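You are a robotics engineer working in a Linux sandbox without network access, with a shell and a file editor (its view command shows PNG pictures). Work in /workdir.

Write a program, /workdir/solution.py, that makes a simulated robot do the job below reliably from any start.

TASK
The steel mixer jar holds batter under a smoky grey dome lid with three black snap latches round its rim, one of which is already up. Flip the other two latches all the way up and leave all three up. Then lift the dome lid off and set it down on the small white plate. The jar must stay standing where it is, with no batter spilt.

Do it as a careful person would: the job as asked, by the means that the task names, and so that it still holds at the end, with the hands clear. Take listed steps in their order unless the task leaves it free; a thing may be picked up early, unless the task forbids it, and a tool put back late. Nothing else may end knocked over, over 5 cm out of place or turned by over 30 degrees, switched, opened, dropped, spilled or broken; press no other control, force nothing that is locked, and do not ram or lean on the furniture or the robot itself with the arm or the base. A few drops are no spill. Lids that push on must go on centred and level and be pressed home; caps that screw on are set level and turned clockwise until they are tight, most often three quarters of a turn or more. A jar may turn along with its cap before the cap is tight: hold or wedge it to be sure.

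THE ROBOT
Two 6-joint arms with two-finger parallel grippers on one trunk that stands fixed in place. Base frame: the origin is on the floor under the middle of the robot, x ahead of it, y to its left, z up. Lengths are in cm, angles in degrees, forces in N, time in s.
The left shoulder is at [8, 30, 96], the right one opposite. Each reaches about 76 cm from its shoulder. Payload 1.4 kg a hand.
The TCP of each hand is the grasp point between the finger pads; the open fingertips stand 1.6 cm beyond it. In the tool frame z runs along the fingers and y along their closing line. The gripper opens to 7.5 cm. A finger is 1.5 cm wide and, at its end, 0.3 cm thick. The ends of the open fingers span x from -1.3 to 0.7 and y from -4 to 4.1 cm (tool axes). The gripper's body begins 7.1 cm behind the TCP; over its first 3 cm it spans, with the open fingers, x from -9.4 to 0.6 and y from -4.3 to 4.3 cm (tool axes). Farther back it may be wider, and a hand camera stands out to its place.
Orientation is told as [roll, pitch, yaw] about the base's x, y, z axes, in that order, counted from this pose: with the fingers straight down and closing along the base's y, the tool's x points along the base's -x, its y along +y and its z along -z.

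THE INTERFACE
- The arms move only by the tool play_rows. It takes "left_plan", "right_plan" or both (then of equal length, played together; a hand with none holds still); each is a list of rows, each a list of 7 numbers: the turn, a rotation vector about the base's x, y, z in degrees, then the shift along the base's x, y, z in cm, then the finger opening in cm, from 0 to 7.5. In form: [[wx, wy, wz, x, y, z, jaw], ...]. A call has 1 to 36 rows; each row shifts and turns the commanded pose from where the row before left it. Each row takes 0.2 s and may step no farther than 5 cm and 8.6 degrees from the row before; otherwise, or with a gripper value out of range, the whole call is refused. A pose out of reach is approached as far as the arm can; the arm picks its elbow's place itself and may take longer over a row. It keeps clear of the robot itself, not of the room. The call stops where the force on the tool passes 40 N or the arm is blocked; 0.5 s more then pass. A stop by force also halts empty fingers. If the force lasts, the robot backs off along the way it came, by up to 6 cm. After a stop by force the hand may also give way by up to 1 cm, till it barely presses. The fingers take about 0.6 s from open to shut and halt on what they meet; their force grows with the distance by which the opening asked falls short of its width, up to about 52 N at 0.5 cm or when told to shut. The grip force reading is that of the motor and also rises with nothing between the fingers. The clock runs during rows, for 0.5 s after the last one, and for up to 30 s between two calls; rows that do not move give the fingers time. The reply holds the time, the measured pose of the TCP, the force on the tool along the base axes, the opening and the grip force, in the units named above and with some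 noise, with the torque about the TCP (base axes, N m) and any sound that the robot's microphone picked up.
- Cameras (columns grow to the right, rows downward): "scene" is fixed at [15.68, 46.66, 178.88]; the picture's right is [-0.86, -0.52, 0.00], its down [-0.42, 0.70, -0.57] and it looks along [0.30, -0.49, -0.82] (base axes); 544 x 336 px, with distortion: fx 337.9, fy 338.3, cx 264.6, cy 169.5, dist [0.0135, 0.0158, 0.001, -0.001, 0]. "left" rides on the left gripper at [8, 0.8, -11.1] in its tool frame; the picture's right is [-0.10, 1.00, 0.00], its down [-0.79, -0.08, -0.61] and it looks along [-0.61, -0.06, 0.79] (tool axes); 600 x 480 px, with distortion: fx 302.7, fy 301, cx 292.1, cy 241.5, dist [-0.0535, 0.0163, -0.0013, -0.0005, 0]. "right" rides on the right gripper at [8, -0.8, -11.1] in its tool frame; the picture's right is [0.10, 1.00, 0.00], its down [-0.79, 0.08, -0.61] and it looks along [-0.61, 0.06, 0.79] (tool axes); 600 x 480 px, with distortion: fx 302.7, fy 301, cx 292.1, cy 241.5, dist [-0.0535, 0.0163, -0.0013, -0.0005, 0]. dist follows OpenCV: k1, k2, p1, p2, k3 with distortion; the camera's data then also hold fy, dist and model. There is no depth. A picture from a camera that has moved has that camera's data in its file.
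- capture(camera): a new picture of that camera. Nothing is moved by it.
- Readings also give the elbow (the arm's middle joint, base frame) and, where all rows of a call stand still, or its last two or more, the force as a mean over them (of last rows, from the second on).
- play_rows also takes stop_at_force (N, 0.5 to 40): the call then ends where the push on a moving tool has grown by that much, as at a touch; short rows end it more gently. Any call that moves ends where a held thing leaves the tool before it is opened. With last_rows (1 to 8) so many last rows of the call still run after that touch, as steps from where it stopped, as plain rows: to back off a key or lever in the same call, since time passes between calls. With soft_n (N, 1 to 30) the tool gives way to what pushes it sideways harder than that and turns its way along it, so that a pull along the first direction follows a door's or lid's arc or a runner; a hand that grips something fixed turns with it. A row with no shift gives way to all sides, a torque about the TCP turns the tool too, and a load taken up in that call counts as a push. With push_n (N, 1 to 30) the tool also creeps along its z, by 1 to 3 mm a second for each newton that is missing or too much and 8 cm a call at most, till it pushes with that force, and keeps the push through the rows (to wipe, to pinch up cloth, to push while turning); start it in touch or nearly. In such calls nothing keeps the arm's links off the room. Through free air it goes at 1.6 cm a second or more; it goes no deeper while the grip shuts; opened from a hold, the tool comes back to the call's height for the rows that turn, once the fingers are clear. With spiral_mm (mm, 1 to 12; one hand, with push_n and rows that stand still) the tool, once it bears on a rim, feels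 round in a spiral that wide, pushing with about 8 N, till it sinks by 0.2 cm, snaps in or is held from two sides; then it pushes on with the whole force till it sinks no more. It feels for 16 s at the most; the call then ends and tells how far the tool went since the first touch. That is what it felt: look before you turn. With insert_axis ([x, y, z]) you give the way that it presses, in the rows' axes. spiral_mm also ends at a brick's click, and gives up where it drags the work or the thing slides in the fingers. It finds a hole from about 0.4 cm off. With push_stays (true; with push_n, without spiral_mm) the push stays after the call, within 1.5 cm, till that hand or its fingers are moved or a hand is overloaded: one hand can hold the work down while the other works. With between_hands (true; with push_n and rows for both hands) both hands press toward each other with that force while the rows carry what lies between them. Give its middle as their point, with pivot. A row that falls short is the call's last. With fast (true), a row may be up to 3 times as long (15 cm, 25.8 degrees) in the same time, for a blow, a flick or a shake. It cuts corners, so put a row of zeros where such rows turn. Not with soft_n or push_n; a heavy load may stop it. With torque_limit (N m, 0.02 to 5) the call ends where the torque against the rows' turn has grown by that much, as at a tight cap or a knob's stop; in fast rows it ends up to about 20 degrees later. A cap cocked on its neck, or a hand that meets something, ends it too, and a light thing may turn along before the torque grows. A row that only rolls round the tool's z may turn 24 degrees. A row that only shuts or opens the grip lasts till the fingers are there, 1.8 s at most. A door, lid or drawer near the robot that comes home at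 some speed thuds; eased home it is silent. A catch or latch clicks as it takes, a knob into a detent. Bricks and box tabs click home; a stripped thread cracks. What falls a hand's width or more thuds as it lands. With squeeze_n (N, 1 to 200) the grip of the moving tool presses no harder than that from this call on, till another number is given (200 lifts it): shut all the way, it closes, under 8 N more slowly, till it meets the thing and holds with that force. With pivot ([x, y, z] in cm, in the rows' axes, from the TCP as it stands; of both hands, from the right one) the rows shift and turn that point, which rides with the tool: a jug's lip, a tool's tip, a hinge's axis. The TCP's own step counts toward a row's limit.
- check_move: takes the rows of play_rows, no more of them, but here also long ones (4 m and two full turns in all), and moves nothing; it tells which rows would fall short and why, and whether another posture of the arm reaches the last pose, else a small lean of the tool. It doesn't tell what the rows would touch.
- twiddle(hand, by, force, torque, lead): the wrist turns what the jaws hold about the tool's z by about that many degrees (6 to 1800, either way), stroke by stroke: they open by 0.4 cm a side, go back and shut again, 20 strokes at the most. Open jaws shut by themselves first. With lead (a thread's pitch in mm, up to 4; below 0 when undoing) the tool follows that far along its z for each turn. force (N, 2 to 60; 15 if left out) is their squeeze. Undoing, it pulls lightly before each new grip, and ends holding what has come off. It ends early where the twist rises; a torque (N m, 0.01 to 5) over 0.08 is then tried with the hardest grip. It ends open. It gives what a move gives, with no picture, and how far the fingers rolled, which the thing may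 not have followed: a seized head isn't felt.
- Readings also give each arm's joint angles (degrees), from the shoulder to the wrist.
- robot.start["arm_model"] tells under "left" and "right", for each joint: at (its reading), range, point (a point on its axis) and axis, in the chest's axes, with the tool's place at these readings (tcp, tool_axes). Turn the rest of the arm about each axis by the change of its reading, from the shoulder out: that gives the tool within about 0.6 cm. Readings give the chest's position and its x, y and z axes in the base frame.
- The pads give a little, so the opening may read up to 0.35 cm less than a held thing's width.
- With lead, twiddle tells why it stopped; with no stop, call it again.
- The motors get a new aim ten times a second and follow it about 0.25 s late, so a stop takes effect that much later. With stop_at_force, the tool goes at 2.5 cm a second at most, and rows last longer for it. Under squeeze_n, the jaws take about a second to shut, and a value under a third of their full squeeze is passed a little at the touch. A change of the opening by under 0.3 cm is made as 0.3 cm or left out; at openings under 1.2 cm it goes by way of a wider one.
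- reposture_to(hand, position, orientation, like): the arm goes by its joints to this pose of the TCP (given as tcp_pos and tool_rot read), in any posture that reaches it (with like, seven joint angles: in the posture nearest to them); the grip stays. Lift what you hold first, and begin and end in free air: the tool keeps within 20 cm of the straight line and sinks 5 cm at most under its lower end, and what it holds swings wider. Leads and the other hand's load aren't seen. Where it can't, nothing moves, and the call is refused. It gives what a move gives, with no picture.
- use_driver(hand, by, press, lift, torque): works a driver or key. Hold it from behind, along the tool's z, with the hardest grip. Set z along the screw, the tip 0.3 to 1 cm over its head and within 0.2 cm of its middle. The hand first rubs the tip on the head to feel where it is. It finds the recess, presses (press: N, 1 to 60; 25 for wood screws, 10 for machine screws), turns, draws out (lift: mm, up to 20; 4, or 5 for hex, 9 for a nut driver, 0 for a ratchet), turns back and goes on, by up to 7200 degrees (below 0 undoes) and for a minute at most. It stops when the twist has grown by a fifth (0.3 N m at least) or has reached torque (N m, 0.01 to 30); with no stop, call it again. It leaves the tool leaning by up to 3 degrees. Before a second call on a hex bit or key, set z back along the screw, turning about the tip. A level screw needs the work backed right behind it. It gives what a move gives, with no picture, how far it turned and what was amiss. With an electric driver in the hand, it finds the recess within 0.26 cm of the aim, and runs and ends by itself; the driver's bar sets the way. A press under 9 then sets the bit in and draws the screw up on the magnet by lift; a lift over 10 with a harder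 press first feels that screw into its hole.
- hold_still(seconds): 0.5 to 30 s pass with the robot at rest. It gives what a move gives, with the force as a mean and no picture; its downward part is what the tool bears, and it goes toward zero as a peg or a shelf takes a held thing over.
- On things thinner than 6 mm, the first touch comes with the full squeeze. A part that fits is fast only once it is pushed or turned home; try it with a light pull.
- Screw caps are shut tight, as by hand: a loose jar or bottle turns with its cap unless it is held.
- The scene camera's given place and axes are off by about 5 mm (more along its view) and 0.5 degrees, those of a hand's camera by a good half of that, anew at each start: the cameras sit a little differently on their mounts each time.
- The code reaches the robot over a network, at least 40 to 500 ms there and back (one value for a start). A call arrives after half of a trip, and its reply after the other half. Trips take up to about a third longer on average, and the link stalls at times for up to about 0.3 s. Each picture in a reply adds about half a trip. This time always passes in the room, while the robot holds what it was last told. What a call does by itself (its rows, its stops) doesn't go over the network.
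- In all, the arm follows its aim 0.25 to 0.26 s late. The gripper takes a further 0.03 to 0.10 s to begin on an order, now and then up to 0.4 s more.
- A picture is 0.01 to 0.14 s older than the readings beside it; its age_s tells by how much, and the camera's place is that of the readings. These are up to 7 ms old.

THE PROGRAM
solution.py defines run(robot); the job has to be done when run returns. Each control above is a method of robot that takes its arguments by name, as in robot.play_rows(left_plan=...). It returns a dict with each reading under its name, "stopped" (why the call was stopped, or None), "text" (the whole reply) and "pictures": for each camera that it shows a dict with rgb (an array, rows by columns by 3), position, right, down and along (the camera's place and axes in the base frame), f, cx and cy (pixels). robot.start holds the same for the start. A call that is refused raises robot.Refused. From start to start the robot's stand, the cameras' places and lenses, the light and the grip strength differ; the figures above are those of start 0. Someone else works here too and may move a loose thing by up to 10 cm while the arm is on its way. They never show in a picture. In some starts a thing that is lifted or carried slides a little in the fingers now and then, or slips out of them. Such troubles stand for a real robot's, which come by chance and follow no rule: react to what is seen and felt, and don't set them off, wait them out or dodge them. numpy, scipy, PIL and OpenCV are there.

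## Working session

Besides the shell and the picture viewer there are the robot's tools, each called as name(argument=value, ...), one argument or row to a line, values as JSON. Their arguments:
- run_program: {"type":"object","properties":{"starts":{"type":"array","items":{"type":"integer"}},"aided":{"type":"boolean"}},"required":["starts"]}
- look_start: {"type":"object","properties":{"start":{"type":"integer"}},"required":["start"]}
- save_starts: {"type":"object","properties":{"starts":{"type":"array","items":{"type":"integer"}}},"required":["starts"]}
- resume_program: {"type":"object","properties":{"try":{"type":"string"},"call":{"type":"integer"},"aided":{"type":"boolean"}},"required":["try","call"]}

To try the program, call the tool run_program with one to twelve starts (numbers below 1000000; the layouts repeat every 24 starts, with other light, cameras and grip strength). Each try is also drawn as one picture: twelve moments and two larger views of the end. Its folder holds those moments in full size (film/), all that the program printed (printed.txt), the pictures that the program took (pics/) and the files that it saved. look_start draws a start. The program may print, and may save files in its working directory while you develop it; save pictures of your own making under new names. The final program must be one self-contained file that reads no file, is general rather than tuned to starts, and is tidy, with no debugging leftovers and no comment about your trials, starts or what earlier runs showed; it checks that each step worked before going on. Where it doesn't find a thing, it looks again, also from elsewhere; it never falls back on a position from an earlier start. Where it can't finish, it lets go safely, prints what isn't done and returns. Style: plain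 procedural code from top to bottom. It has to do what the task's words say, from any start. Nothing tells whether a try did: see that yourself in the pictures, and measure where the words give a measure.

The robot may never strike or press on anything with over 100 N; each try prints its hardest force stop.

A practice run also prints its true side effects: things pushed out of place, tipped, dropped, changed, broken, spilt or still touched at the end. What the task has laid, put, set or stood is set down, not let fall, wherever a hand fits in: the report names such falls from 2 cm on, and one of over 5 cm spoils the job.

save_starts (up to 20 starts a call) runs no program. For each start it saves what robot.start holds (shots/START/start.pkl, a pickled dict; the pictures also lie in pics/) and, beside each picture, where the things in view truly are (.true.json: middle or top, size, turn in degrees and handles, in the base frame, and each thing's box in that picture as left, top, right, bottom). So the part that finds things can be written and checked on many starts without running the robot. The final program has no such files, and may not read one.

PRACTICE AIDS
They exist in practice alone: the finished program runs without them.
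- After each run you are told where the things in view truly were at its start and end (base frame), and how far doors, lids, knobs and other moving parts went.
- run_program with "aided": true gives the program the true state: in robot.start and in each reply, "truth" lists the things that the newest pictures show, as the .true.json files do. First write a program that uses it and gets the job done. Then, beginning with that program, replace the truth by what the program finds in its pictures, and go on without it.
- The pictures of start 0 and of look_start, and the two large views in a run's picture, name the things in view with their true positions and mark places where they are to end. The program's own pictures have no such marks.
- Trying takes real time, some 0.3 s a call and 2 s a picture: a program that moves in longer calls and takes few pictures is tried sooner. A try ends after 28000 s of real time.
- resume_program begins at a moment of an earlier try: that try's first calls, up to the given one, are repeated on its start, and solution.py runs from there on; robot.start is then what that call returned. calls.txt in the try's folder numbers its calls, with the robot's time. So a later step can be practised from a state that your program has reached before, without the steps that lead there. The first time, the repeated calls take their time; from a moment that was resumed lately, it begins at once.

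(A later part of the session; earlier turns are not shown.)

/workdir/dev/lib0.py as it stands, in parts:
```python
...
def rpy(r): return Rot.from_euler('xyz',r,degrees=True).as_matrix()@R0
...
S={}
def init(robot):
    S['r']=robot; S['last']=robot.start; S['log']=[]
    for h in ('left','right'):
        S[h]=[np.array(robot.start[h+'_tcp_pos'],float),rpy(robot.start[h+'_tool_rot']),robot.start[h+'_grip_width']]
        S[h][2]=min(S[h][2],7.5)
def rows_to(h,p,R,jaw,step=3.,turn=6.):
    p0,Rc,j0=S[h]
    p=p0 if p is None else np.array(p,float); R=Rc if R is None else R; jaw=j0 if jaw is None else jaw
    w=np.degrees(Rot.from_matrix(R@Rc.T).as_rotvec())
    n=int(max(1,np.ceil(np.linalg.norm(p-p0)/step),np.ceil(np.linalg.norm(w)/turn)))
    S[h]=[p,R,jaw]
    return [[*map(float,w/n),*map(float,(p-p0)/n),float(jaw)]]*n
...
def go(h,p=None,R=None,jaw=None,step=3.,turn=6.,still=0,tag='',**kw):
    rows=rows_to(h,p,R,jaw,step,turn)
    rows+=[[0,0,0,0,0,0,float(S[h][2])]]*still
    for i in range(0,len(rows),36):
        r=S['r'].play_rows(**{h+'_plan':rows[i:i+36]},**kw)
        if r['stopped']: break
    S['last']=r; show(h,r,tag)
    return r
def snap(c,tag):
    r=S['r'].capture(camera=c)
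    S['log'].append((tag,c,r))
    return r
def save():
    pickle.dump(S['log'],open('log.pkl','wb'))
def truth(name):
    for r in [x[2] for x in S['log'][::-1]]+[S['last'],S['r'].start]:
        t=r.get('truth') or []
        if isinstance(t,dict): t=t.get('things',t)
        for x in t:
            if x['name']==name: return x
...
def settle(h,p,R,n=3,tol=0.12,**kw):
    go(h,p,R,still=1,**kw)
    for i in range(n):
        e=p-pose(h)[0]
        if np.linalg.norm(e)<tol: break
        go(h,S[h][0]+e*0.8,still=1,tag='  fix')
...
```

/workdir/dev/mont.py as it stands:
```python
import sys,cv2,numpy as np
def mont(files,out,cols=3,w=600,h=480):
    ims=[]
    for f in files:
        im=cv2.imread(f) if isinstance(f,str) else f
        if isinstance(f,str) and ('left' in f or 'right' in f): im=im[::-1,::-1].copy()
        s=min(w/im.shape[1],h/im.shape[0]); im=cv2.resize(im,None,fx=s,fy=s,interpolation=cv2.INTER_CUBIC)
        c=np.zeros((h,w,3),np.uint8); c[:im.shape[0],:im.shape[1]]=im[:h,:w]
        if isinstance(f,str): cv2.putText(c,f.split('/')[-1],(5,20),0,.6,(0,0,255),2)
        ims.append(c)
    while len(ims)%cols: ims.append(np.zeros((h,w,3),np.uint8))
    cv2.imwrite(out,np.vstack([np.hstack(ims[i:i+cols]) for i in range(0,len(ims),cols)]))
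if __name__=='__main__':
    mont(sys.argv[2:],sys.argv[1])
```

View /workdir/pics/b.png

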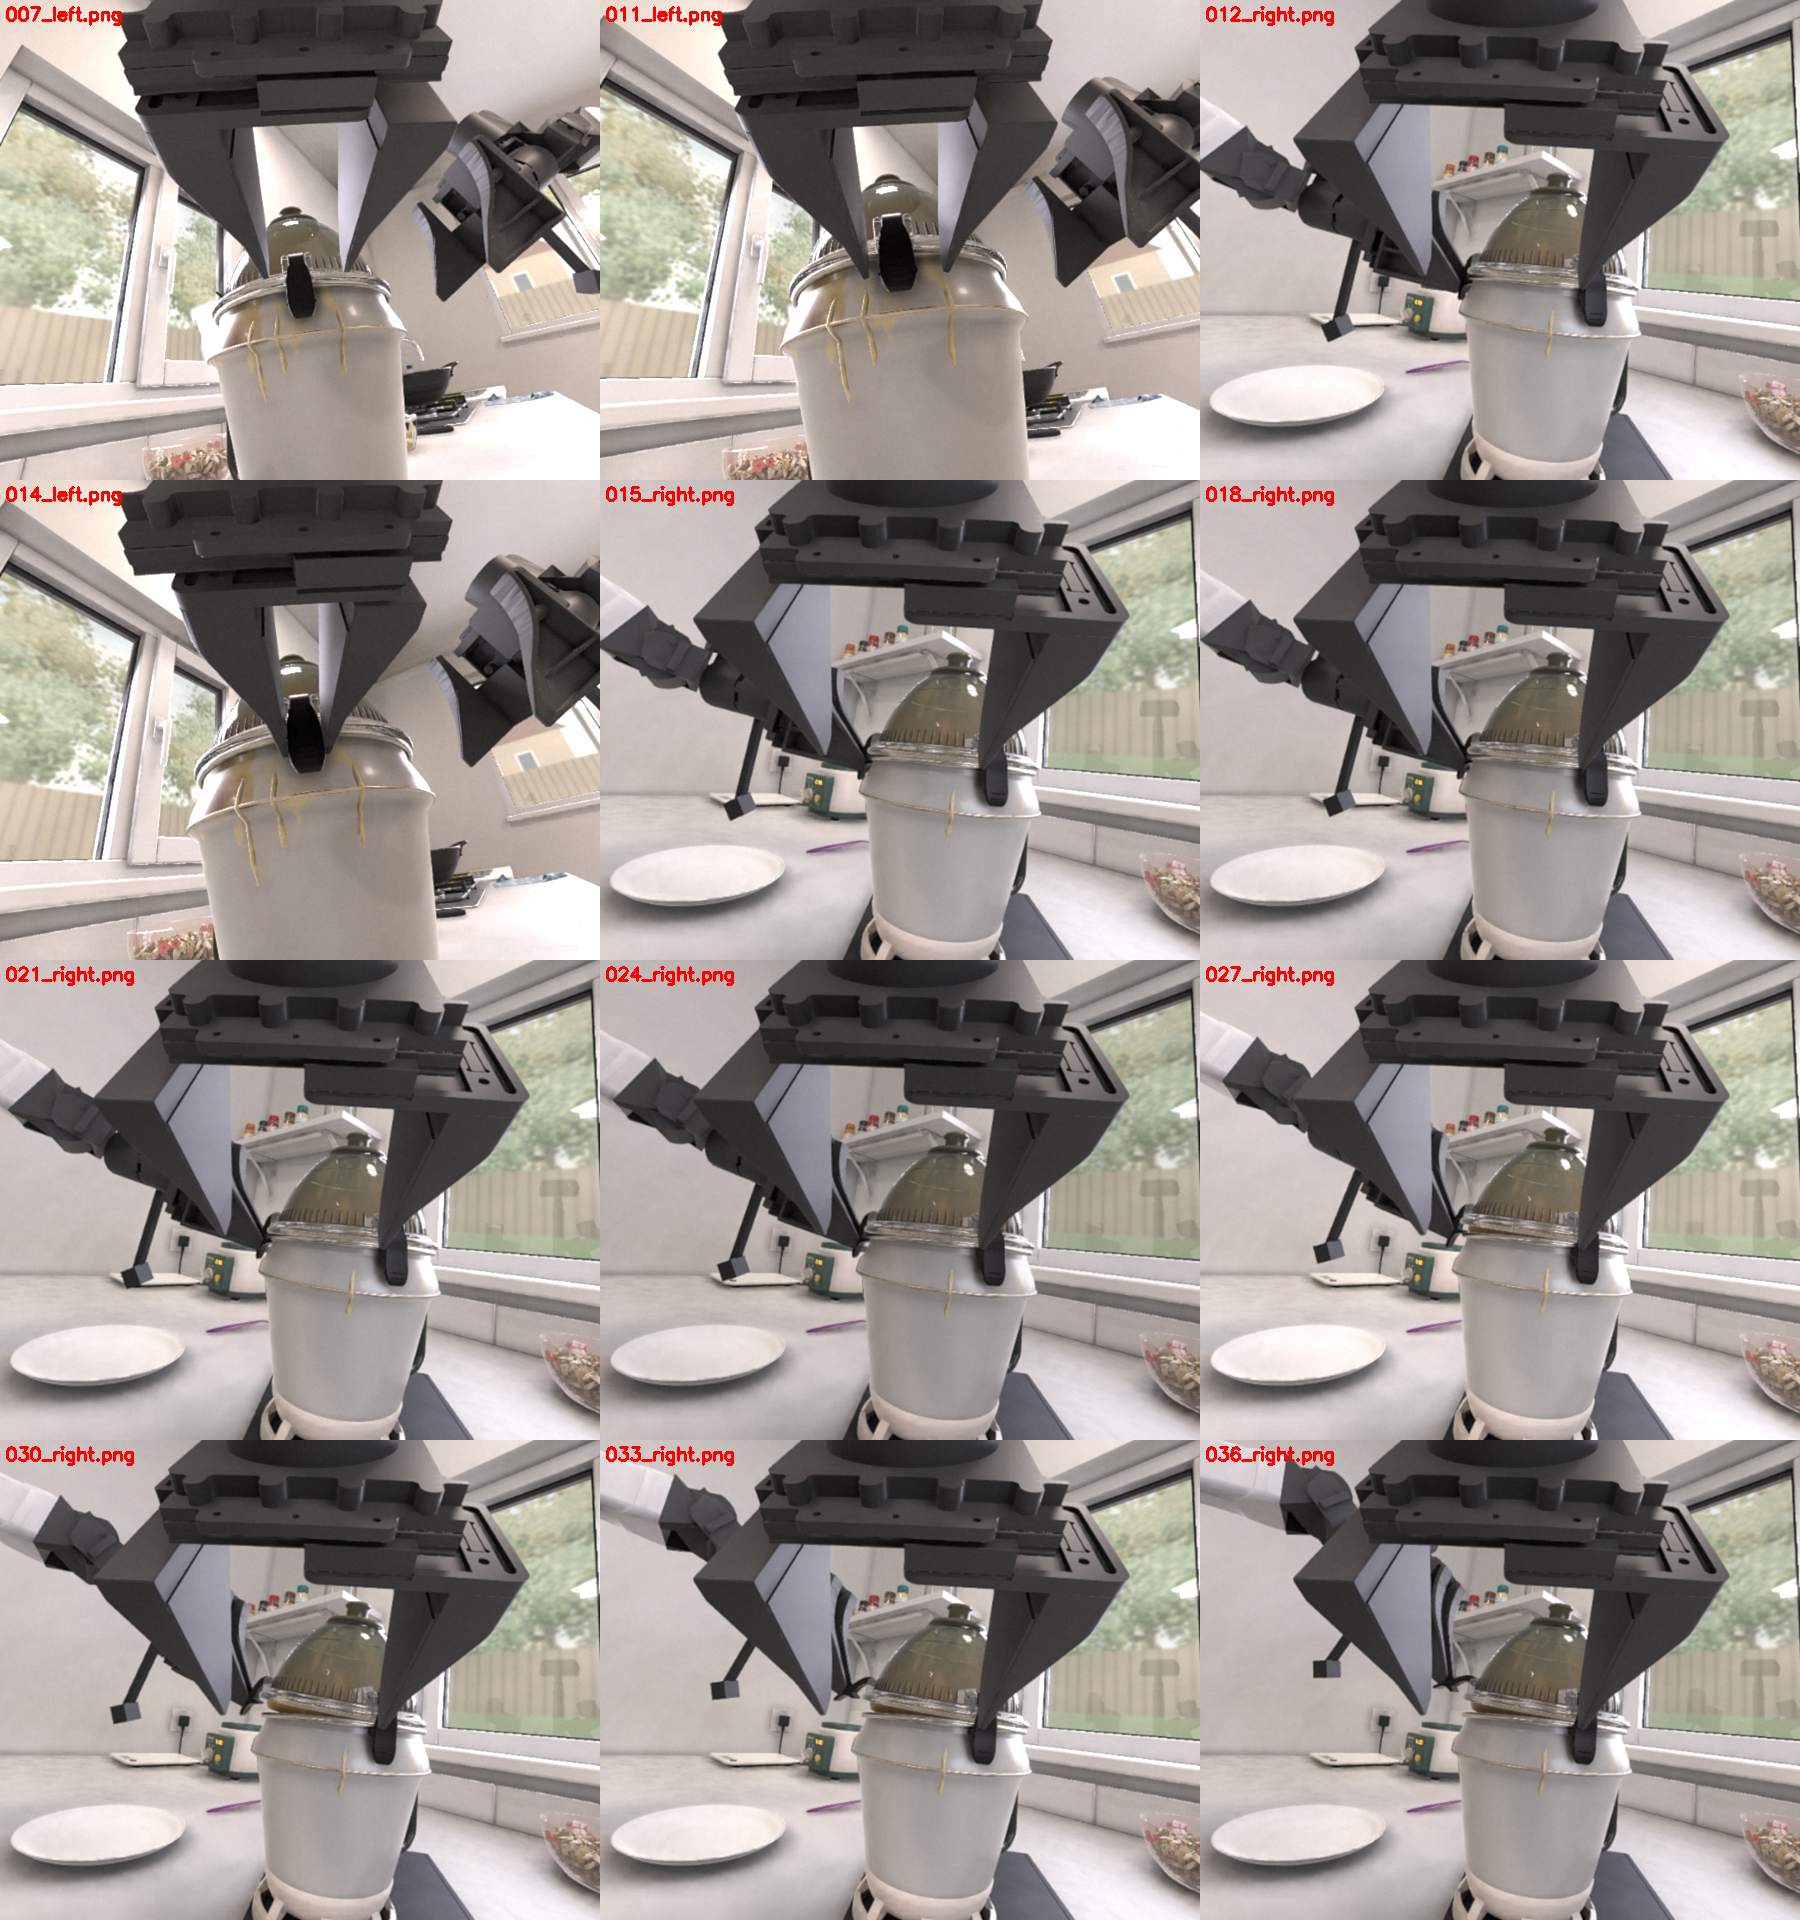

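```bash
cd /workdir/dev; cat > lib1.py <<'E'
def report(tag):
    snap('scene',tag)
    o=''
    for n in ['right lid clamp','back lid clamp','front lid clamp','mixer jar','dome lid','lid stopper']:
        x=truth(n)
        if x: o+=f" | {n[:5]} "+(str(x['now']) if 'now' in x else f"{x['centre']} {x.get('yaw')} {x.get('tilt')}")
    print('    >>',tag,o)
def show(h,r,tag=''):
    p=np.array(r[h+'_tcp_pos']); w=np.degrees(Rot.from_matrix(rpy(r[h+'_tool_rot'])@S[h][1].T).as_rotvec())
    print(tag,h[0],r['time'],'cmd',S[h][0],'err',p-S[h][0],w.round(1),'F',r[h+'_ft_force'],'w',r[h+'_grip_width'],r[h+'_finger_force'],r['stopped'] or '',[l for l in r['text'].split('\n') if 'heard' in l] or '')
E
cat > e4.py <<'E'
Z=np.array([0,0,1.])
def latch(h,name,other):
    L=truth(name); piv=np.array(L['pivot']); ax=np.array(L['axis']); u=np.cross(Z,ax); u/=np.linalg.norm(u)
    az=np.degrees(np.arctan2(-u[1],-u[0])); print(u,az)
    def at(a,pitch,rad=4.0,G=np.array([-0.1,0,0.9]),out=0):
        t=np.radians(22+a); R=rpy([0,pitch,az])
        return piv+rad*(u*np.sin(t)-Z*np.cos(t))+u*out-R@G,R
    settle(h,*at(0,-95,out=4),jaw=3.5); snap(h,'pre')
    settle(h,*at(0,-95),step=1); snap(h,'in')
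    go(h,jaw=0,still=3,squeeze_n=20); snap(h,'grip'); report('grip')
    off=S[h][0]-at(0,-95)[0]
    for a in [8,16,24,32,42]:
        p,R=at(a,-95+a)
        go(h,p+off,R,step=.4,turn=4,tag=f'a{a}'); report(f'a{a}')
    snap(other,'a')
    go(h,jaw=3.5,still=2); report('rel')
    go(h,S[h][0]+u*3)
    L=truth(name); piv=np.array(L['pivot'])
    T=np.array([-0.3,0,1.5])
    go(h,*at(15,-95,5.0,T,out=3),jaw=0.5,still=2); snap(h,'b')
    go(h,*at(15,-95,4.2,T),step=1); snap(h,'b'); snap(other,'b')
    for a in [30,45,60,75,90,100,108,115,120]:
        go(h,*at(a,-95+a*.1,4.0,T),step=.5,tag=f'p{a}'); report(f'p{a}')
        if a in (60,115): snap(other,'b')
    go(h,S[h][0]+u*5-Z*2); snap(h,'out'); report('end')
def run(robot):
    init(robot)
    go('left',[32,28,110],rpy([0,-30,-20]))
    go('right',[32,-30,110],rpy([0,-30,20]))
    go('right',[42,-2,112],rpy([0,-55,40]))
    latch('left','right lid clamp','right')
    go('right',[42,-20,110],rpy([0,-70,50]))
    go('left',[42,4,112],rpy([0,-55,-40]),jaw=7.5)
    latch('right','back lid clamp','left')
    go('right',[40,-22,112],rpy([0,-60,40]))
    k=np.array(truth('dome lid')['centre']); k[2]=117.7
    h='left'; R=rpy([0,-65,-25]); G=np.array([-0.1,0,0.5])
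    go(h,[42,6,118],R,jaw=5)
    settle(h,k-R@G-R[:,2]*4,R); snap(h,'k')
    settle(h,k-R@G,R,step=1); snap(h,'k')
    go(h,jaw=0,still=3,squeeze_n=30); snap(h,'k'); report('grip')
    for i in range(3):
        go(h,S[h][0]+Z*1,step=.5); report('lift')
    snap(h,'k'); snap('right','k')
    save()
E
cat lib0.py lib1.py e4.py > ../solution.py
```

```text
(no output)
```

run_program(
  starts=[2],
  aided=true,
)

```text
start 2: the program ran to its end; ended at 102 s after 129 calls; force stops 0; side effects: jar stopper is still touched; picture: runs/006_start2/film.png
truly, at the start (base frame, cm): back lid clamp middle [51.7, -5.9, 107.8], turned to -0.0 degrees (shut 0.0, open 115.0); right lid clamp middle [51.8, 8.0, 107.8], turned to -0.0 degrees (shut 0.0, open 115.0); mixer jar middle [57.4, 0.7, 99.4], turned -13.0 degrees; side plate middle [44.0, 27.0, 91.0], turned -90.0 degrees; dome lid middle [56.0, 1.0, 111.7], turned -13.0 degrees; lid stopper middle [56.3, 0.9, 117.1], turned -13.0 degrees; potato stick middle [64.0, -37.5, 93.3], turned 58.0 degrees; purple spoon middle [69.9, 32.2, 90.7], turned -6.0 degrees; potato stick middle [65.6, -42.3, 92.2], turned -17.0 degrees; potato stick middle [66.1, -40.5, 92.9], turned -2.0 degrees; black board middle [62.0, 1.9, 90.4], turned -50.0 degrees; potato stick middle [66.7, -43.5, 92.5], turned -5.0 degrees; potato stick middle [66.9, -39.2, 92.1], turned -20.0 degrees
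truly, at the end (base frame, cm): back lid clamp middle [51.9, -6.5, 111.3], turned to 115.0 degrees (shut 0.0, open 115.0); right lid clamp middle [51.1, 8.3, 108.2], turned to 19.5 degrees (shut 0.0, open 115.0); mixer jar middle [57.4, 0.8, 99.4], turned -9.0 degrees; lid stopper middle [56.0, 0.9, 118.6], turned -10.0 degrees; dome lid middle [56.0, 1.1, 111.7], turned -9.0 degrees; front lid clamp middle [64.6, 1.5, 111.3], turned to 114.3 degrees (shut 0.0, open 115.0); black board middle [62.0, 1.9, 90.4], turned -50.0 degrees; potato stick middle [66.9, -38.3, 92.3], turned -23.0 degrees; potato stick middle [66.1, -40.5, 92.9], turned -2.0 degrees; potato stick middle [66.9, -39.2, 92.1], turned -20.0 degrees; scalloped glass bowl middle [67.0, -39.5, 92.6], turned -90.0 degrees; potato stick middle [65.6, -42.3, 92.2], turned -17.0 degrees; potato stick middle [67.5, -40.5, 92.1], turned -19.0 degrees; potato stick middle [69.1, -38.2, 92.3], turned -21.0 degrees; potato stick middle [66.7, -43.5, 92.5], turned -5.0 degrees; side plate middle [44.0, 27.0, 91.0], turned -90.0 degrees
truly, parts that move: back lid clamp turns from 0 (shut) to 115 (open) degrees: -0 at the start, -0 to 115 on the way, 115 at the end; right lid clamp turns from 0 (shut) to 115 (open) degrees: -0 at the start, -0 to 34.9 on the way, 19.5 at the end; front lid clamp turns from 0 (shut) to 115 (open) degrees: 114.8 at the start, 114.3 to 114.8 on the way, 114.3 at the end
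.6 | back  115.0 | front 114.4 | mixer [57.4, 0.8, 99.4] -10.0 0 | dome  [56.0, 1.1, 111.7] -10.0 0 | lid s [56.2, 1.0, 117.1] -10.0 0
p120 r 84.0 cmd [ 50.31  -8.76 112.74] err [-0.31 -0.31 -0.41] [ 0.2  0.6 -0.3] F [-4.9, -1.3, -1.4] w 0.58 0.1  
    >> p120  | right 19.6 | back  115.0 | front 114.4 | mixer [57.4, 0.8, 99.4] -10.0 0 | dome  [56.0, 1.1, 111.7] -10.0 0 | lid s [56.2, 1.0, 117.1] -10.0 0
 r 85.2 cmd [ 47.82 -13.09 110.74] err [ 0.19  0.2  -0.36] [ 0.2  0.5 -0.2] F [6.5, 1.3, 1.9] w 0.58 0.2  
    >> end  | right 19.6 | back  115.0 | front 114.4 | mixer [57.4, 0.8, 99.4] -10.0 0 | dome  [56.0, 1.1, 111.7] -10.0 0 | lid s [56.2, 1.0, 117.1] -10.0 0
 r 87.3 cmd [ 40. -22. 112.] err [ 0.24  0.36 -0.31] [0.6 0.5 0.4] F [1.7, 0.7, 0.1] w 0.58 0.1  
 l 88.7 cmd [ 42.   6. 118.] err [ 0.05  0.12 -0.94] [ 0.9  0.9 -0.1] F [4.9, -0.8, 3.5] w 5.09 0.1  
 l 90.3 cmd [ 52.27   2.84 119.51] err [-0.28 -0.13  0.14] [-0.6 -0.6  0.4] F [-8.4, 4.9, -9.6] w 5.09 0.0  
  fix l 91.3 cmd [ 52.49   2.95 119.4 ] err [-0.18 -0.19  0.11] [-0.6 -0.5  0.3] F [-5.2, 2.8, -5.3] w 5.09 0.1  
 l 93.1 cmd [ 55.55   1.31 117.82] err [-0.34  0.1   0.18] [-0.4 -0.3  0.4] F [-4.2, 1.3, -3.8] w 5.09 0.0  
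  fix l 94.1 cmd [ 55.82   1.23 117.68] err [-0.3  -0.01  0.28] [-0.5 -0.4  0.4] F [-5.3, 2.5, -3.0] w 5.09 0.1  
  fix l 95.1 cmd [ 55.85   1.3  117.57] err [-0.29 -0.06  0.34] [-0.5 -0.3  0.4] F [-4.3, 2.4, -4.1] w 5.09 0.1  
 l 97.6 cmd [ 55.85   1.3  117.57] err [0.24 0.31 0.1 ] [ 0.1 -0.5  1. ] F [2.0, -0.7, 1.3] w 2.23 28.2  
    >> grip  | right 19.5 | back  115.0 | front 114.4 | mixer [57.4, 0.8, 99.4] -9.0 0 | dome  [56.0, 1.1, 111.7] -9.0 0 | lid s [56.2, 1.0, 117.1] -10.0 0
 l 98.9 cmd [ 55.85   1.3  118.57] err [0.04 0.31 0.63] [-0.3 -0.8  0.6] F [-6.2, 3.6, -4.7] w 2.23 27.9  ['heard: pop']
    >> lift  | right 19.5 | back  115.0 | front 114.3 | mixer [57.4, 0.8, 99.4] -9.0 0 | dome  [56.0, 1.1, 111.7] -9.0 0 | lid s [56.0, 1.0, 118.7] -10.0 1
 l 100.1 cmd [ 55.85   1.3  119.57] err [ 0.1   0.22 -0.31] [-0.  -0.3  0.5] F [2.7, -1.3, 2.3] w 2.23 27.5  
    >> lift  | right 19.5 | back  115.0 | front 114.3 | mixer [57.4, 0.8, 99.4] -9.0 0 | dome  [56.0, 1.1, 111.7] -9.0 0 | lid s [56.1, 0.9, 118.5] -10.0 0
 l 101.0 cmd [ 55.85   1.3  120.57] err [ 0.04  0.26 -1.45] [0.2 0.  0.5] F [-0.8, 1.5, -0.4] w 2.23 27.6  
    >> lift  | right 19.5 | back  115.0 | front 114.3 | mixer [57.4, 0.8, 99.4] -9.0 0 | dome  [56.0, 1.1, 111.7] -9.0 0 | lid s [56.0, 0.9, 118.6] -10.0 0
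```

```bash
cd /workdir; cut -c1-150 runs/006_start2/printed.txt | sed -n 4,100p | sed -e 's/| lid s.*//' -e 's/| front [0-9.]*//' | grep -v fix;  python3 dev/mont.py pics/b.png $(ls runs/006_start2/pics/*.png | grep -v -e 000_ -e scene | head -9)
```

```text
[-0.51  0.86  0.  ] -59.33107335028507
 l 9.8 cmd [ 49.04  12.79 105.81] err [0.02 0.05 0.5 ] [ 0.  -0.3  0.7] F [-0.2, -0.2, 2.3] w 3.5 0.0  
 l 12.6 cmd [ 51.08   9.35 105.81] err [-0.32  0.1   0.19] [-0.2 -0.   0. ] F [-4.4, 1.0, -0.4] w 3.5 0.1  
 l 17.2 cmd [ 51.42   9.21 105.66] err [0.   0.37 0.08] [-0.1 -0.   0.7] F [-3.6, 1.4, 0.0] w 1.51 16.3  
    >> grip  | right -0.0 | back  -0.0  | mixer [57.4, 0.7, 99.4] -12.0 0 | dome  [55.9, 1.0, 111.7] -12.0 0 
a8 l 18.7 cmd [ 51.15   9.66 106.03] err [0.16 0.06 0.03] [-0.8 -0.8  0.2] F [2.1, -1.0, -1.5] w 1.51 16.8  
    >> a8  | right 1.1 | back  -0.0  | mixer [57.4, 0.7, 99.4] -12.0 0 | dome  [55.9, 1.0, 111.7] -12.0 0 
a16 l 20.1 cmd [ 50.92  10.05 106.47] err [ 0.31 -0.2  -0.11] [-0.7 -0.6  0.1] F [2.3, -2.4, -1.0] w 1.51 16.8  
    >> a16  | right 1.7 | back  -0.0  | mixer [57.4, 0.7, 99.4] -12.0 0 | dome  [55.9, 1.0, 111.7] -12.0 0 
a24 l 21.2 cmd [ 50.71  10.39 106.96] err [ 0.01 -0.14  0.05] [-0.3 -0.1  0.1] F [-4.4, -1.2, -3.0] w 1.54 16.8  
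    >> a24  | right 12.3 | back  -0.0  | mixer [57.3, 0.8, 99.4] -11.0 0 | dome  [55.9, 1.1, 111.7] -11.0 0 
a32 l 22.6 cmd [ 50.55  10.67 107.51] err [-0.13 -0.13  0.22] [-1.  -0.  -0.4] F [-5.1, 0.3, -3.4] w 1.54 16.6  
    >> a32  | right 24.4 | back  -0.0  | mixer [57.3, 0.8, 99.4] -11.0 0 | dome  [55.9, 1.1, 111.7] -11.0 0 
a42 l 23.9 cmd [ 50.4   10.92 108.25] err [-0.16 -0.19  0.21] [-1.3  0.1 -0.2] F [-5.2, -0.4, -4.6] w 1.54 16.6  
    >> a42  | right 34.9 | back  -0.0  | mixer [57.3, 0.8, 99.4] -11.0 0 | dome  [55.9, 1.1, 111.7] -11.0 0 
 l 25.6 cmd [ 50.4   10.92 108.25] err [-0.08 -0.03  0.19] [-0.5 -0.2  0.1] F [-4.6, 0.7, -2.9] w 3.53 0.1  
    >> rel  | right 34.9 | back  -0.0  | mixer [57.3, 0.8, 99.4] -11.0 0 | dome  [55.9, 1.1, 111.7] -11.0 0 
 l 26.8 cmd [ 48.87  13.5  108.25] err [ 0.26 -0.18 -0.23] [ 0.2 -0.2  0.4] F [7.4, -1.3, 4.4] w 3.53 0.1  
 l 29.4 cmd [ 48.09  13.73 105.28] err [ 0.14 -0.14  0.32] [-0.1 -0.6  0.3] F [-0.8, -2.5, 1.4] w 0.65 0.1  
 l 30.9 cmd [ 49.86  10.74 105.92] err [-0.38  0.16 -0.76] [-0.   1.3 -0. ] F [-5.5, 1.9, 0.1] w 0.65 0.0  
p30 l 32.6 cmd [ 49.53  11.29 106.89] err [-0.17 -0.07 -0.79] [-0.2  0.9  0.2] F [2.7, 0.1, -3.3] w 0.65 0.0  
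    >> p30  | right 19.8 | back  -0.0  | mixer [57.3, 0.8, 99.4] -11.0 0 | dome  [55.9, 1.1, 111.7] -11.0 0 
p45 l 33.9 cmd [ 49.26  11.75 107.82] err [-0.1  -0.12 -0.81] [-0.1  1.   0.3] F [-0.6, 0.2, -2.7] w 0.65 0.1  
    >> p45  | right 19.8 | back  -0.0  | mixer [57.3, 0.8, 99.4] -11.0 0 | dome  [55.9, 1.1, 111.7] -11.0 0 
p60 l 35.3 cmd [ 49.11  12.   108.87] err [-0.   -0.15 -0.77] [-0.2  1.  -0.2] F [-0.7, -0.9, -4.3] w 0.65 0.0  
    >> p60  | right 19.8 | back  -0.0  | mixer [57.3, 0.8, 99.4] -11.0 0 | dome  [55.9, 1.1, 111.7] -11.0 0 
p75 l 36.9 cmd [ 49.1   12.02 109.95] err [-0.04 -0.01 -0.7 ] [-0.1  0.9 -0.1] F [-2.6, -1.3, -3.5] w 0.65 0.1  
    >> p75  | right 19.8 | back  -0.0  | mixer [57.3, 0.8, 99.4] -11.0 0 | dome  [55.9, 1.1, 111.7] -11.0 0 
p90 l 38.2 cmd [ 49.23  11.8  111.  ] err [ 0.04  0.05 -0.86] [-0.1  0.9  0.2] F [-1.0, 0.6, -2.8] w 0.65 0.0  
    >> p90  | right 19.8 | back  -0.0  | mixer [57.3, 0.8, 99.4] -11.0 0 | dome  [55.9, 1.1, 111.7] -11.0 0 
p100 l 39.4 cmd [ 49.39  11.53 111.65] err [ 0.04  0.13 -0.66] [-0.2  0.8  0.3] F [-0.7, 0.9, -3.1] w 0.65 0.1  
    >> p100  | right 19.8 | back  -0.0  | mixer [57.3, 0.8, 99.4] -11.0 0 | dome  [55.9, 1.1, 111.7] -11.0 0 
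p108 l 40.5 cmd [ 49.56  11.25 112.12] err [-0.09  0.02 -0.57] [-0.2  0.4  0.2] F [-0.7, 0.6, -3.1] w 0.65 0.0  
    >> p108  | right 19.8 | back  -0.0  | mixer [57.3, 0.8, 99.4] -11.0 0 | dome  [55.9, 1.1, 111.7] -11.0 0 
p115 l 41.7 cmd [ 49.73  10.96 112.5 ] err [-0.2   0.06 -0.13] [-0.2  0.2  0.1] F [-4.1, 1.7, -3.4] w 0.65 0.2  
    >> p115  | right 19.8 | back  -0.0  | mixer [57.3, 0.8, 99.4] -11.0 0 | dome  [55.9, 1.1, 111.7] -11.0 0 
p120 l 42.8 cmd [ 49.87  10.73 112.74] err [-0.22  0.15  0.13] [-0.5 -0.1  0.1] F [-4.7, 2.0, -2.5] w 0.65 0.1  
    >> p120  | right 19.8 | back  -0.0  | mixer [57.3, 0.8, 99.4] -11.0 0 | dome  [55.9, 1.1, 111.7] -11.0 0 
 l 44.0 cmd [ 47.32  15.03 110.74] err [ 0.13  0.06 -0.09] [-0.2  0.8  0.4] F [6.6, -1.3, 3.4] w 0.65 0.1  
    >> end  | right 19.8 | back  -0.0  | mixer [57.3, 0.8, 99.4] -11.0 0 | dome  [55.9, 1.1, 111.7] -11.0 0 
 r 46.3 cmd [ 42. -20. 110.] err [ 0.09 -0.11  0.15] [ 0.2  0.7 -0.2] F [4.2, 0.0, 2.4] w 7.49 0.1  
 l 48.1 cmd [ 42.   4. 112.] err [-0.22 -0.02  0.1 ] [-0.1 -0.5 -0.2] F [-3.7, 3.4, -4.0] w 7.46 0.1  
[-0.5  -0.87  0.  ] 60.113473059575966
 r 49.9 cmd [ 49.02 -10.74 105.81] err [0.09 0.02 0.38] [ 0.1 -0.5 -0.4] F [-5.8, -1.6, 1.2] w 3.5 0.0  
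 r 53.9 cmd [ 51.01  -7.27 105.81] err [-0.08 -0.26  0.18] [ 0.2 -0.2  0.2] F [-2.3, -1.5, 0.0] w 3.5 0.1  
 r 57.4 cmd [ 51.08  -7.06 105.67] err [-0.19 -0.09  0.1 ] [0.1 0.  0.7] F [-3.0, -1.1, 0.9] w 1.54 18.0  
    >> grip  | right 19.8 | back  -0.0  | mixer [57.4, 0.8, 99.4] -10.0 0 | dome  [55.9, 1.1, 111.7] -10.0 0 
a8 r 58.9 cmd [ 50.82  -7.51 106.04] err [ 0.08  0.09 -0.13] [ 0.5 -0.5  0.2] F [1.8, 1.4, -3.3] w 1.56 18.5  
    >> a8  | right 19.8 | back  1.4  | mixer [57.4, 0.8, 99.4] -10.0 0 | dome  [55.9, 1.1, 111.7] -10.0 0 
a16 r 60.1 cmd [ 50.59  -7.91 106.48] err [ 0.26  0.16 -0.36] [ 0.7 -0.3  0.3] F [4.5, 1.8, -2.0] w 1.54 17.8  
    >> a16  | right 19.8 | back  4.7  | mixer [57.4, 0.8, 99.4] -10.0 0 | dome  [55.9, 1.1, 111.7] -10.0 0 
a24 r 61.2 cmd [ 50.39  -8.25 106.98] err [ 0.01  0.05 -0.29] [ 0.2 -0.1 -0. ] F [-2.6, -0.5, -4.5] w 1.56 18.2  
    >> a24  | right 19.7 | back  17.6  | mixer [57.4, 0.8, 99.4] -10.0 0 | dome  [55.9, 1.1, 111.7] -10.0 0 
a32 r 62.6 cmd [ 50.23  -8.53 107.53] err [-0.09 -0.21 -0.18] [ 0.4  0.1 -0.2] F [-4.2, -0.4, -3.7] w 1.54 18.1  
    >> a32  | right 19.7 | back  29.2  | mixer [57.4, 0.8, 99.4] -10.0 0 | dome  [55.9, 1.1, 111.7] -10.0 0 
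a42 r 63.9 cmd [ 50.09  -8.78 108.27] err [-0.1  -0.31 -0.08] [-0.   0.6 -0.3] F [-8.9, -1.9, -7.2] w 1.54 18.5  
    >> a42  | right 19.7 | back  40.4  | mixer [57.4, 0.8, 99.4] -10.0 0 | dome  [55.9, 1.1, 111.7] -10.0 0 
 r 66.5 cmd [ 50.09  -8.78 108.27] err [-0.08 -0.43 -0.06] [-0.   0.6 -0.5] F [0.0, -1.3, 1.1] w 3.55 0.0  
    >> rel  | right 19.7 | back  40.4  | mixer [57.4, 0.8, 99.4] -10.0 0 | dome  [55.9, 1.1, 111.7] -10.0 0 
 r 67.4 cmd [ 48.59 -11.38 108.27] err [ 0.06  0.11 -0.56] [-0.2  0.8 -0.2] F [7.0, 1.4, 4.4] w 3.55 0.0  
 r 70.5 cmd [ 48.57 -11.78 105.28] err [0.08 0.07 0.39] [ 0.  -0.4 -0.1] F [0.2, 0.6, 1.2] w 0.58 0.1  
 r 72.2 cmd [ 50.31  -8.76 105.92] err [-0.19 -0.16  0.27] [ 0.  -0.1 -0. ] F [-4.7, -1.7, 2.2] w 0.58 0.0  
p30 r 73.7 cmd [ 49.99  -9.32 106.89] err [ 0.01  0.03 -0.64] [0.2 0.8 0.2] F [-0.2, 0.1, -2.9] w 0.58 0.0  
    >> p30  | right 19.7 | back  39.7  | mixer [57.4, 0.8, 99.4] -10.0 0 | dome  [55.9, 1.1, 111.7] -10.0 0 
p45 r 75.0 cmd [ 49.72  -9.79 107.82] err [-0.11  0.06 -0.79] [ 0.2  1.  -0. ] F [-0.4, 0.4, -3.1] w 0.58 0.1  
    >> p45  | right 19.7 | back  41.6  | mixer [57.4, 0.8, 99.4] -10.0 0 | dome  [55.9, 1.1, 111.7] -10.0 0 
p60 r 76.4 cmd [ 49.58 -10.04 108.87] err [-0.13  0.07 -1.26] [-0.   1.9 -0.1] F [2.5, 0.8, -3.2] w 0.58 0.1  
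    >> p60  | right 19.7 | back  49.4  | mixer [57.4, 0.8, 99.4] -10.0 0 | dome  [55.9, 1.1, 111.7] -10.0 0 
p75 r 78.0 cmd [ 49.57 -10.05 109.95] err [-0.26  0.   -1.51] [-0.1  3.   0.2] F [-4.1, -0.8, -4.6] w 0.58 0.4  
    >> p75  | right 19.6 | back  59.9  | mixer [57.4, 0.8, 99.4] -10.0 0 | dome  [55.9, 1.1, 111.7] -10.0 0 
p90 r 79.3 cmd [ 49.7   -9.83 111.  ] err [-0.29 -0.36 -1.31] [0.2 2.8 0.1] F [-7.2, -2.0, -3.7] w 0.58 0.6  
    >> p90  | right 19.6 | back  78.4  | mixer [57.4, 0.8, 99.4] -10.0 0 | dome  [56.0, 1.1, 111.7] -10.0 0 
p100 r 80.6 cmd [ 49.85  -9.56 111.65] err [-0.03 -0.21 -0.44] [0.2 0.7 0.1] F [-1.1, -0.7, -4.3] w 0.58 0.1  
    >> p100  | right 19.6 | back  98.2  | mixer [57.4, 0.8, 99.4] -10.0 0 | dome  [56.0, 1.1, 111.7] -10.0 0 
p108 r 81.8 cmd [ 50.01  -9.28 112.12] err [-0.12 -0.14 -0.22] [ 0.4  0.5 -0. ] F [-2.9, -1.3, -1.8] w 0.58 0.1  
    >> p108  | right 19.6 | back  107.7  | mixer [57.4, 0.8, 99.4] -10.0 0 | dome  [56.0, 1.1, 111.7] -10.0 0 
p115 r 83.0 cmd [ 50.18  -8.99 112.5 ] err [-0.22 -0.24 -0.08] [ 0.2  0.2 -0.1] F [-3.8, -2.6, -2.3] w 0.58 0.0  
    >> p115  | right 19.6 | back  115.0  | mixer [57.4, 0.8, 99.4] -10.0 0 | dome  [56.0, 1.1, 111.7] -10.0 0 
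p120 r 84.0 cmd [ 50.31  -8.76 112.74] err [-0.31 -0.31 -0.41] [ 0.2  0.6 -0.3] F [-4.9, -1.3, -1.4] w 0.58 0.1  
    >> p120  | right 19.6 | back  115.0  | mixer [57.4, 0.8, 99.4] -10.0 0 | dome  [56.0, 1.1, 111.7] -10.0 0 
 r 85.2 cmd [ 47.82 -13.09 110.74] err [ 0.19  0.2  -0.36] [ 0.2  0.5 -0.2] F [6.5, 1.3, 1.9] w 0.58 0.2  
    >> end  | right 19.6 | back  115.0  | mixer [57.4, 0.8, 99.4] -10.0 0 | dome  [56.0, 1.1, 111.7] -10.0 0 
 r 87.3 cmd [ 40. -22. 112.] err [ 0.24  0.36 -0.31] [0.6 0.5 0.4] F [1.7, 0.7, 0.1] w 0.58 0.1  
 l 88.7 cmd [ 42.   6. 118.] err [ 0.05  0.12 -0.94] [ 0.9  0.9 -0.1] F [4.9, -0.8, 3.5] w 5.09 0.1  
 l 90.3 cmd [ 52.27   2.84 119.51] err [-0.28 -0.13  0.14] [-0.6 -0.6  0.4] F [-8.4, 4.9, -9.6] w 5.09 0.0  
 l 93.1 cmd [ 55.55   1.31 117.82] err [-0.34  0.1   0.18] [-0.4 -0.3  0.4] F [-4.2, 1.3, -3.8] w 5.09 0.0  
 l 97.6 cmd [ 55.85   1.3  117.57] err [0.24 0.31 0.1 ] [ 0.1 -0.5  1. ] F [2.0, -0.7, 1.3] w 2.23 28.2  
    >> grip  | right 19.5 | back  115.0  | mixer [57.4, 0.8, 99.4] -9.0 0 | dome  [56.0, 1.1, 111.7] -9.0 0 
```

View /workdir/pics/b.png

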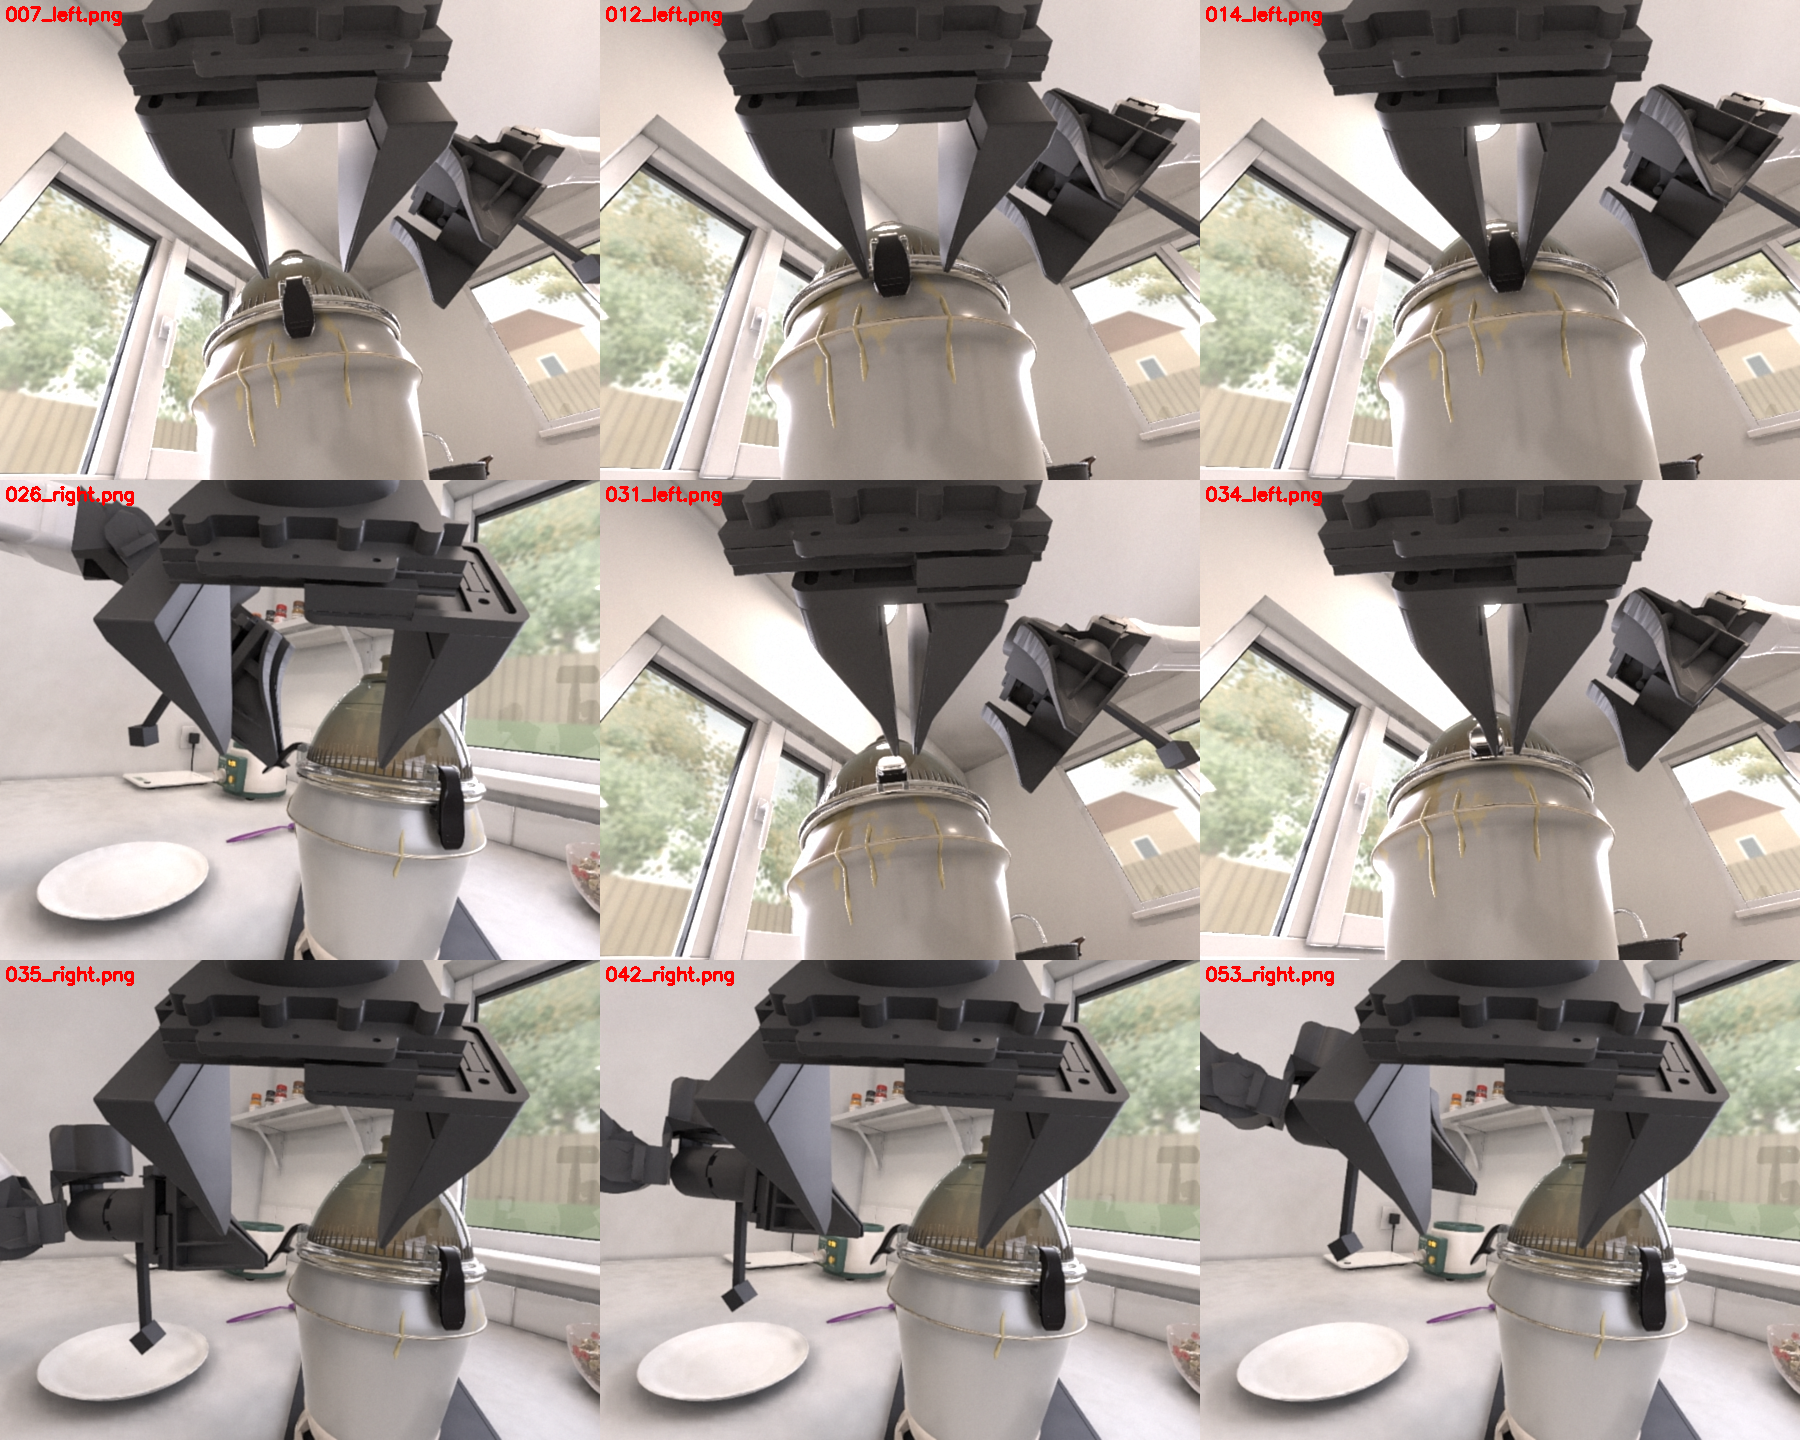

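```bash
cd /workdir/dev; cat > e5.py <<'E'
Z=np.array([0,0,1.])
def latch(h,name):
    L=truth(name); piv=np.array(L['pivot']); ax=np.array(L['axis']); u=np.cross(Z,ax); u/=np.linalg.norm(u)
    az=np.degrees(np.arctan2(-u[1],-u[0])); print(u,az)
    def at(a,pitch,rad=4.0,G=np.array([-0.1,0,0.9]),out=0):
        t=np.radians(22+a); R=rpy([0,pitch,az])
        return piv+rad*(u*np.sin(t)-Z*np.cos(t))+u*out-R@G,R
    settle(h,*at(0,-100,out=4),jaw=3.5)
    settle(h,*at(0,-100),step=1)
    go(h,jaw=0,still=3,squeeze_n=20)
    off=S[h][0]-at(0,-100)[0]
    rows=[]
    for a in range(4,53,4):
        p,R=at(a,-100+a); rows+=rows_to(h,p+off,R,None)
    S['last']=S['r'].play_rows(**{h+'_plan':rows}); show(h,S['last'])
    go(h,jaw=3.5,still=2); report('rel')
    go(h,S[h][0]+u*3)
    L=truth(name); piv=np.array(L['pivot'])
    T=np.array([-0.3,0,1.5])
    go(h,*at(10,-100,5.8,T,out=3),jaw=0.5,still=2)
    go(h,*at(10,-100,5.8,T),step=1)
    rows=[]
    for a in range(30,121,5):
        rows+=rows_to(h,*at(a,-100+a*.12,4.0,T),None)
    S['last']=S['r'].play_rows(**{h+'_plan':rows}); show(h,S['last'])
    go(h,S[h][0]+u*5-Z*2); snap(h,'out'); report('end')
def run(robot):
    init(robot)
    go('left',[32,28,110],rpy([0,-30,-20]))
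    go('right',[32,-30,110],rpy([0,-30,20]))
    go('right',[42,-20,110],rpy([0,-70,50]))
    latch('left','right lid clamp')
    latch('right','back lid clamp')
    go('right',[42,-4,113],rpy([0,-55,40]),jaw=7.5)
    go('left',[46,18,110],rpy([0,-75,-59]),jaw=4)
    snap('left','x'); snap('right','x');report('x')
    save()
E
cat lib0.py lib1.py e5.py > ../solution.py
```

```text
(no output)
```

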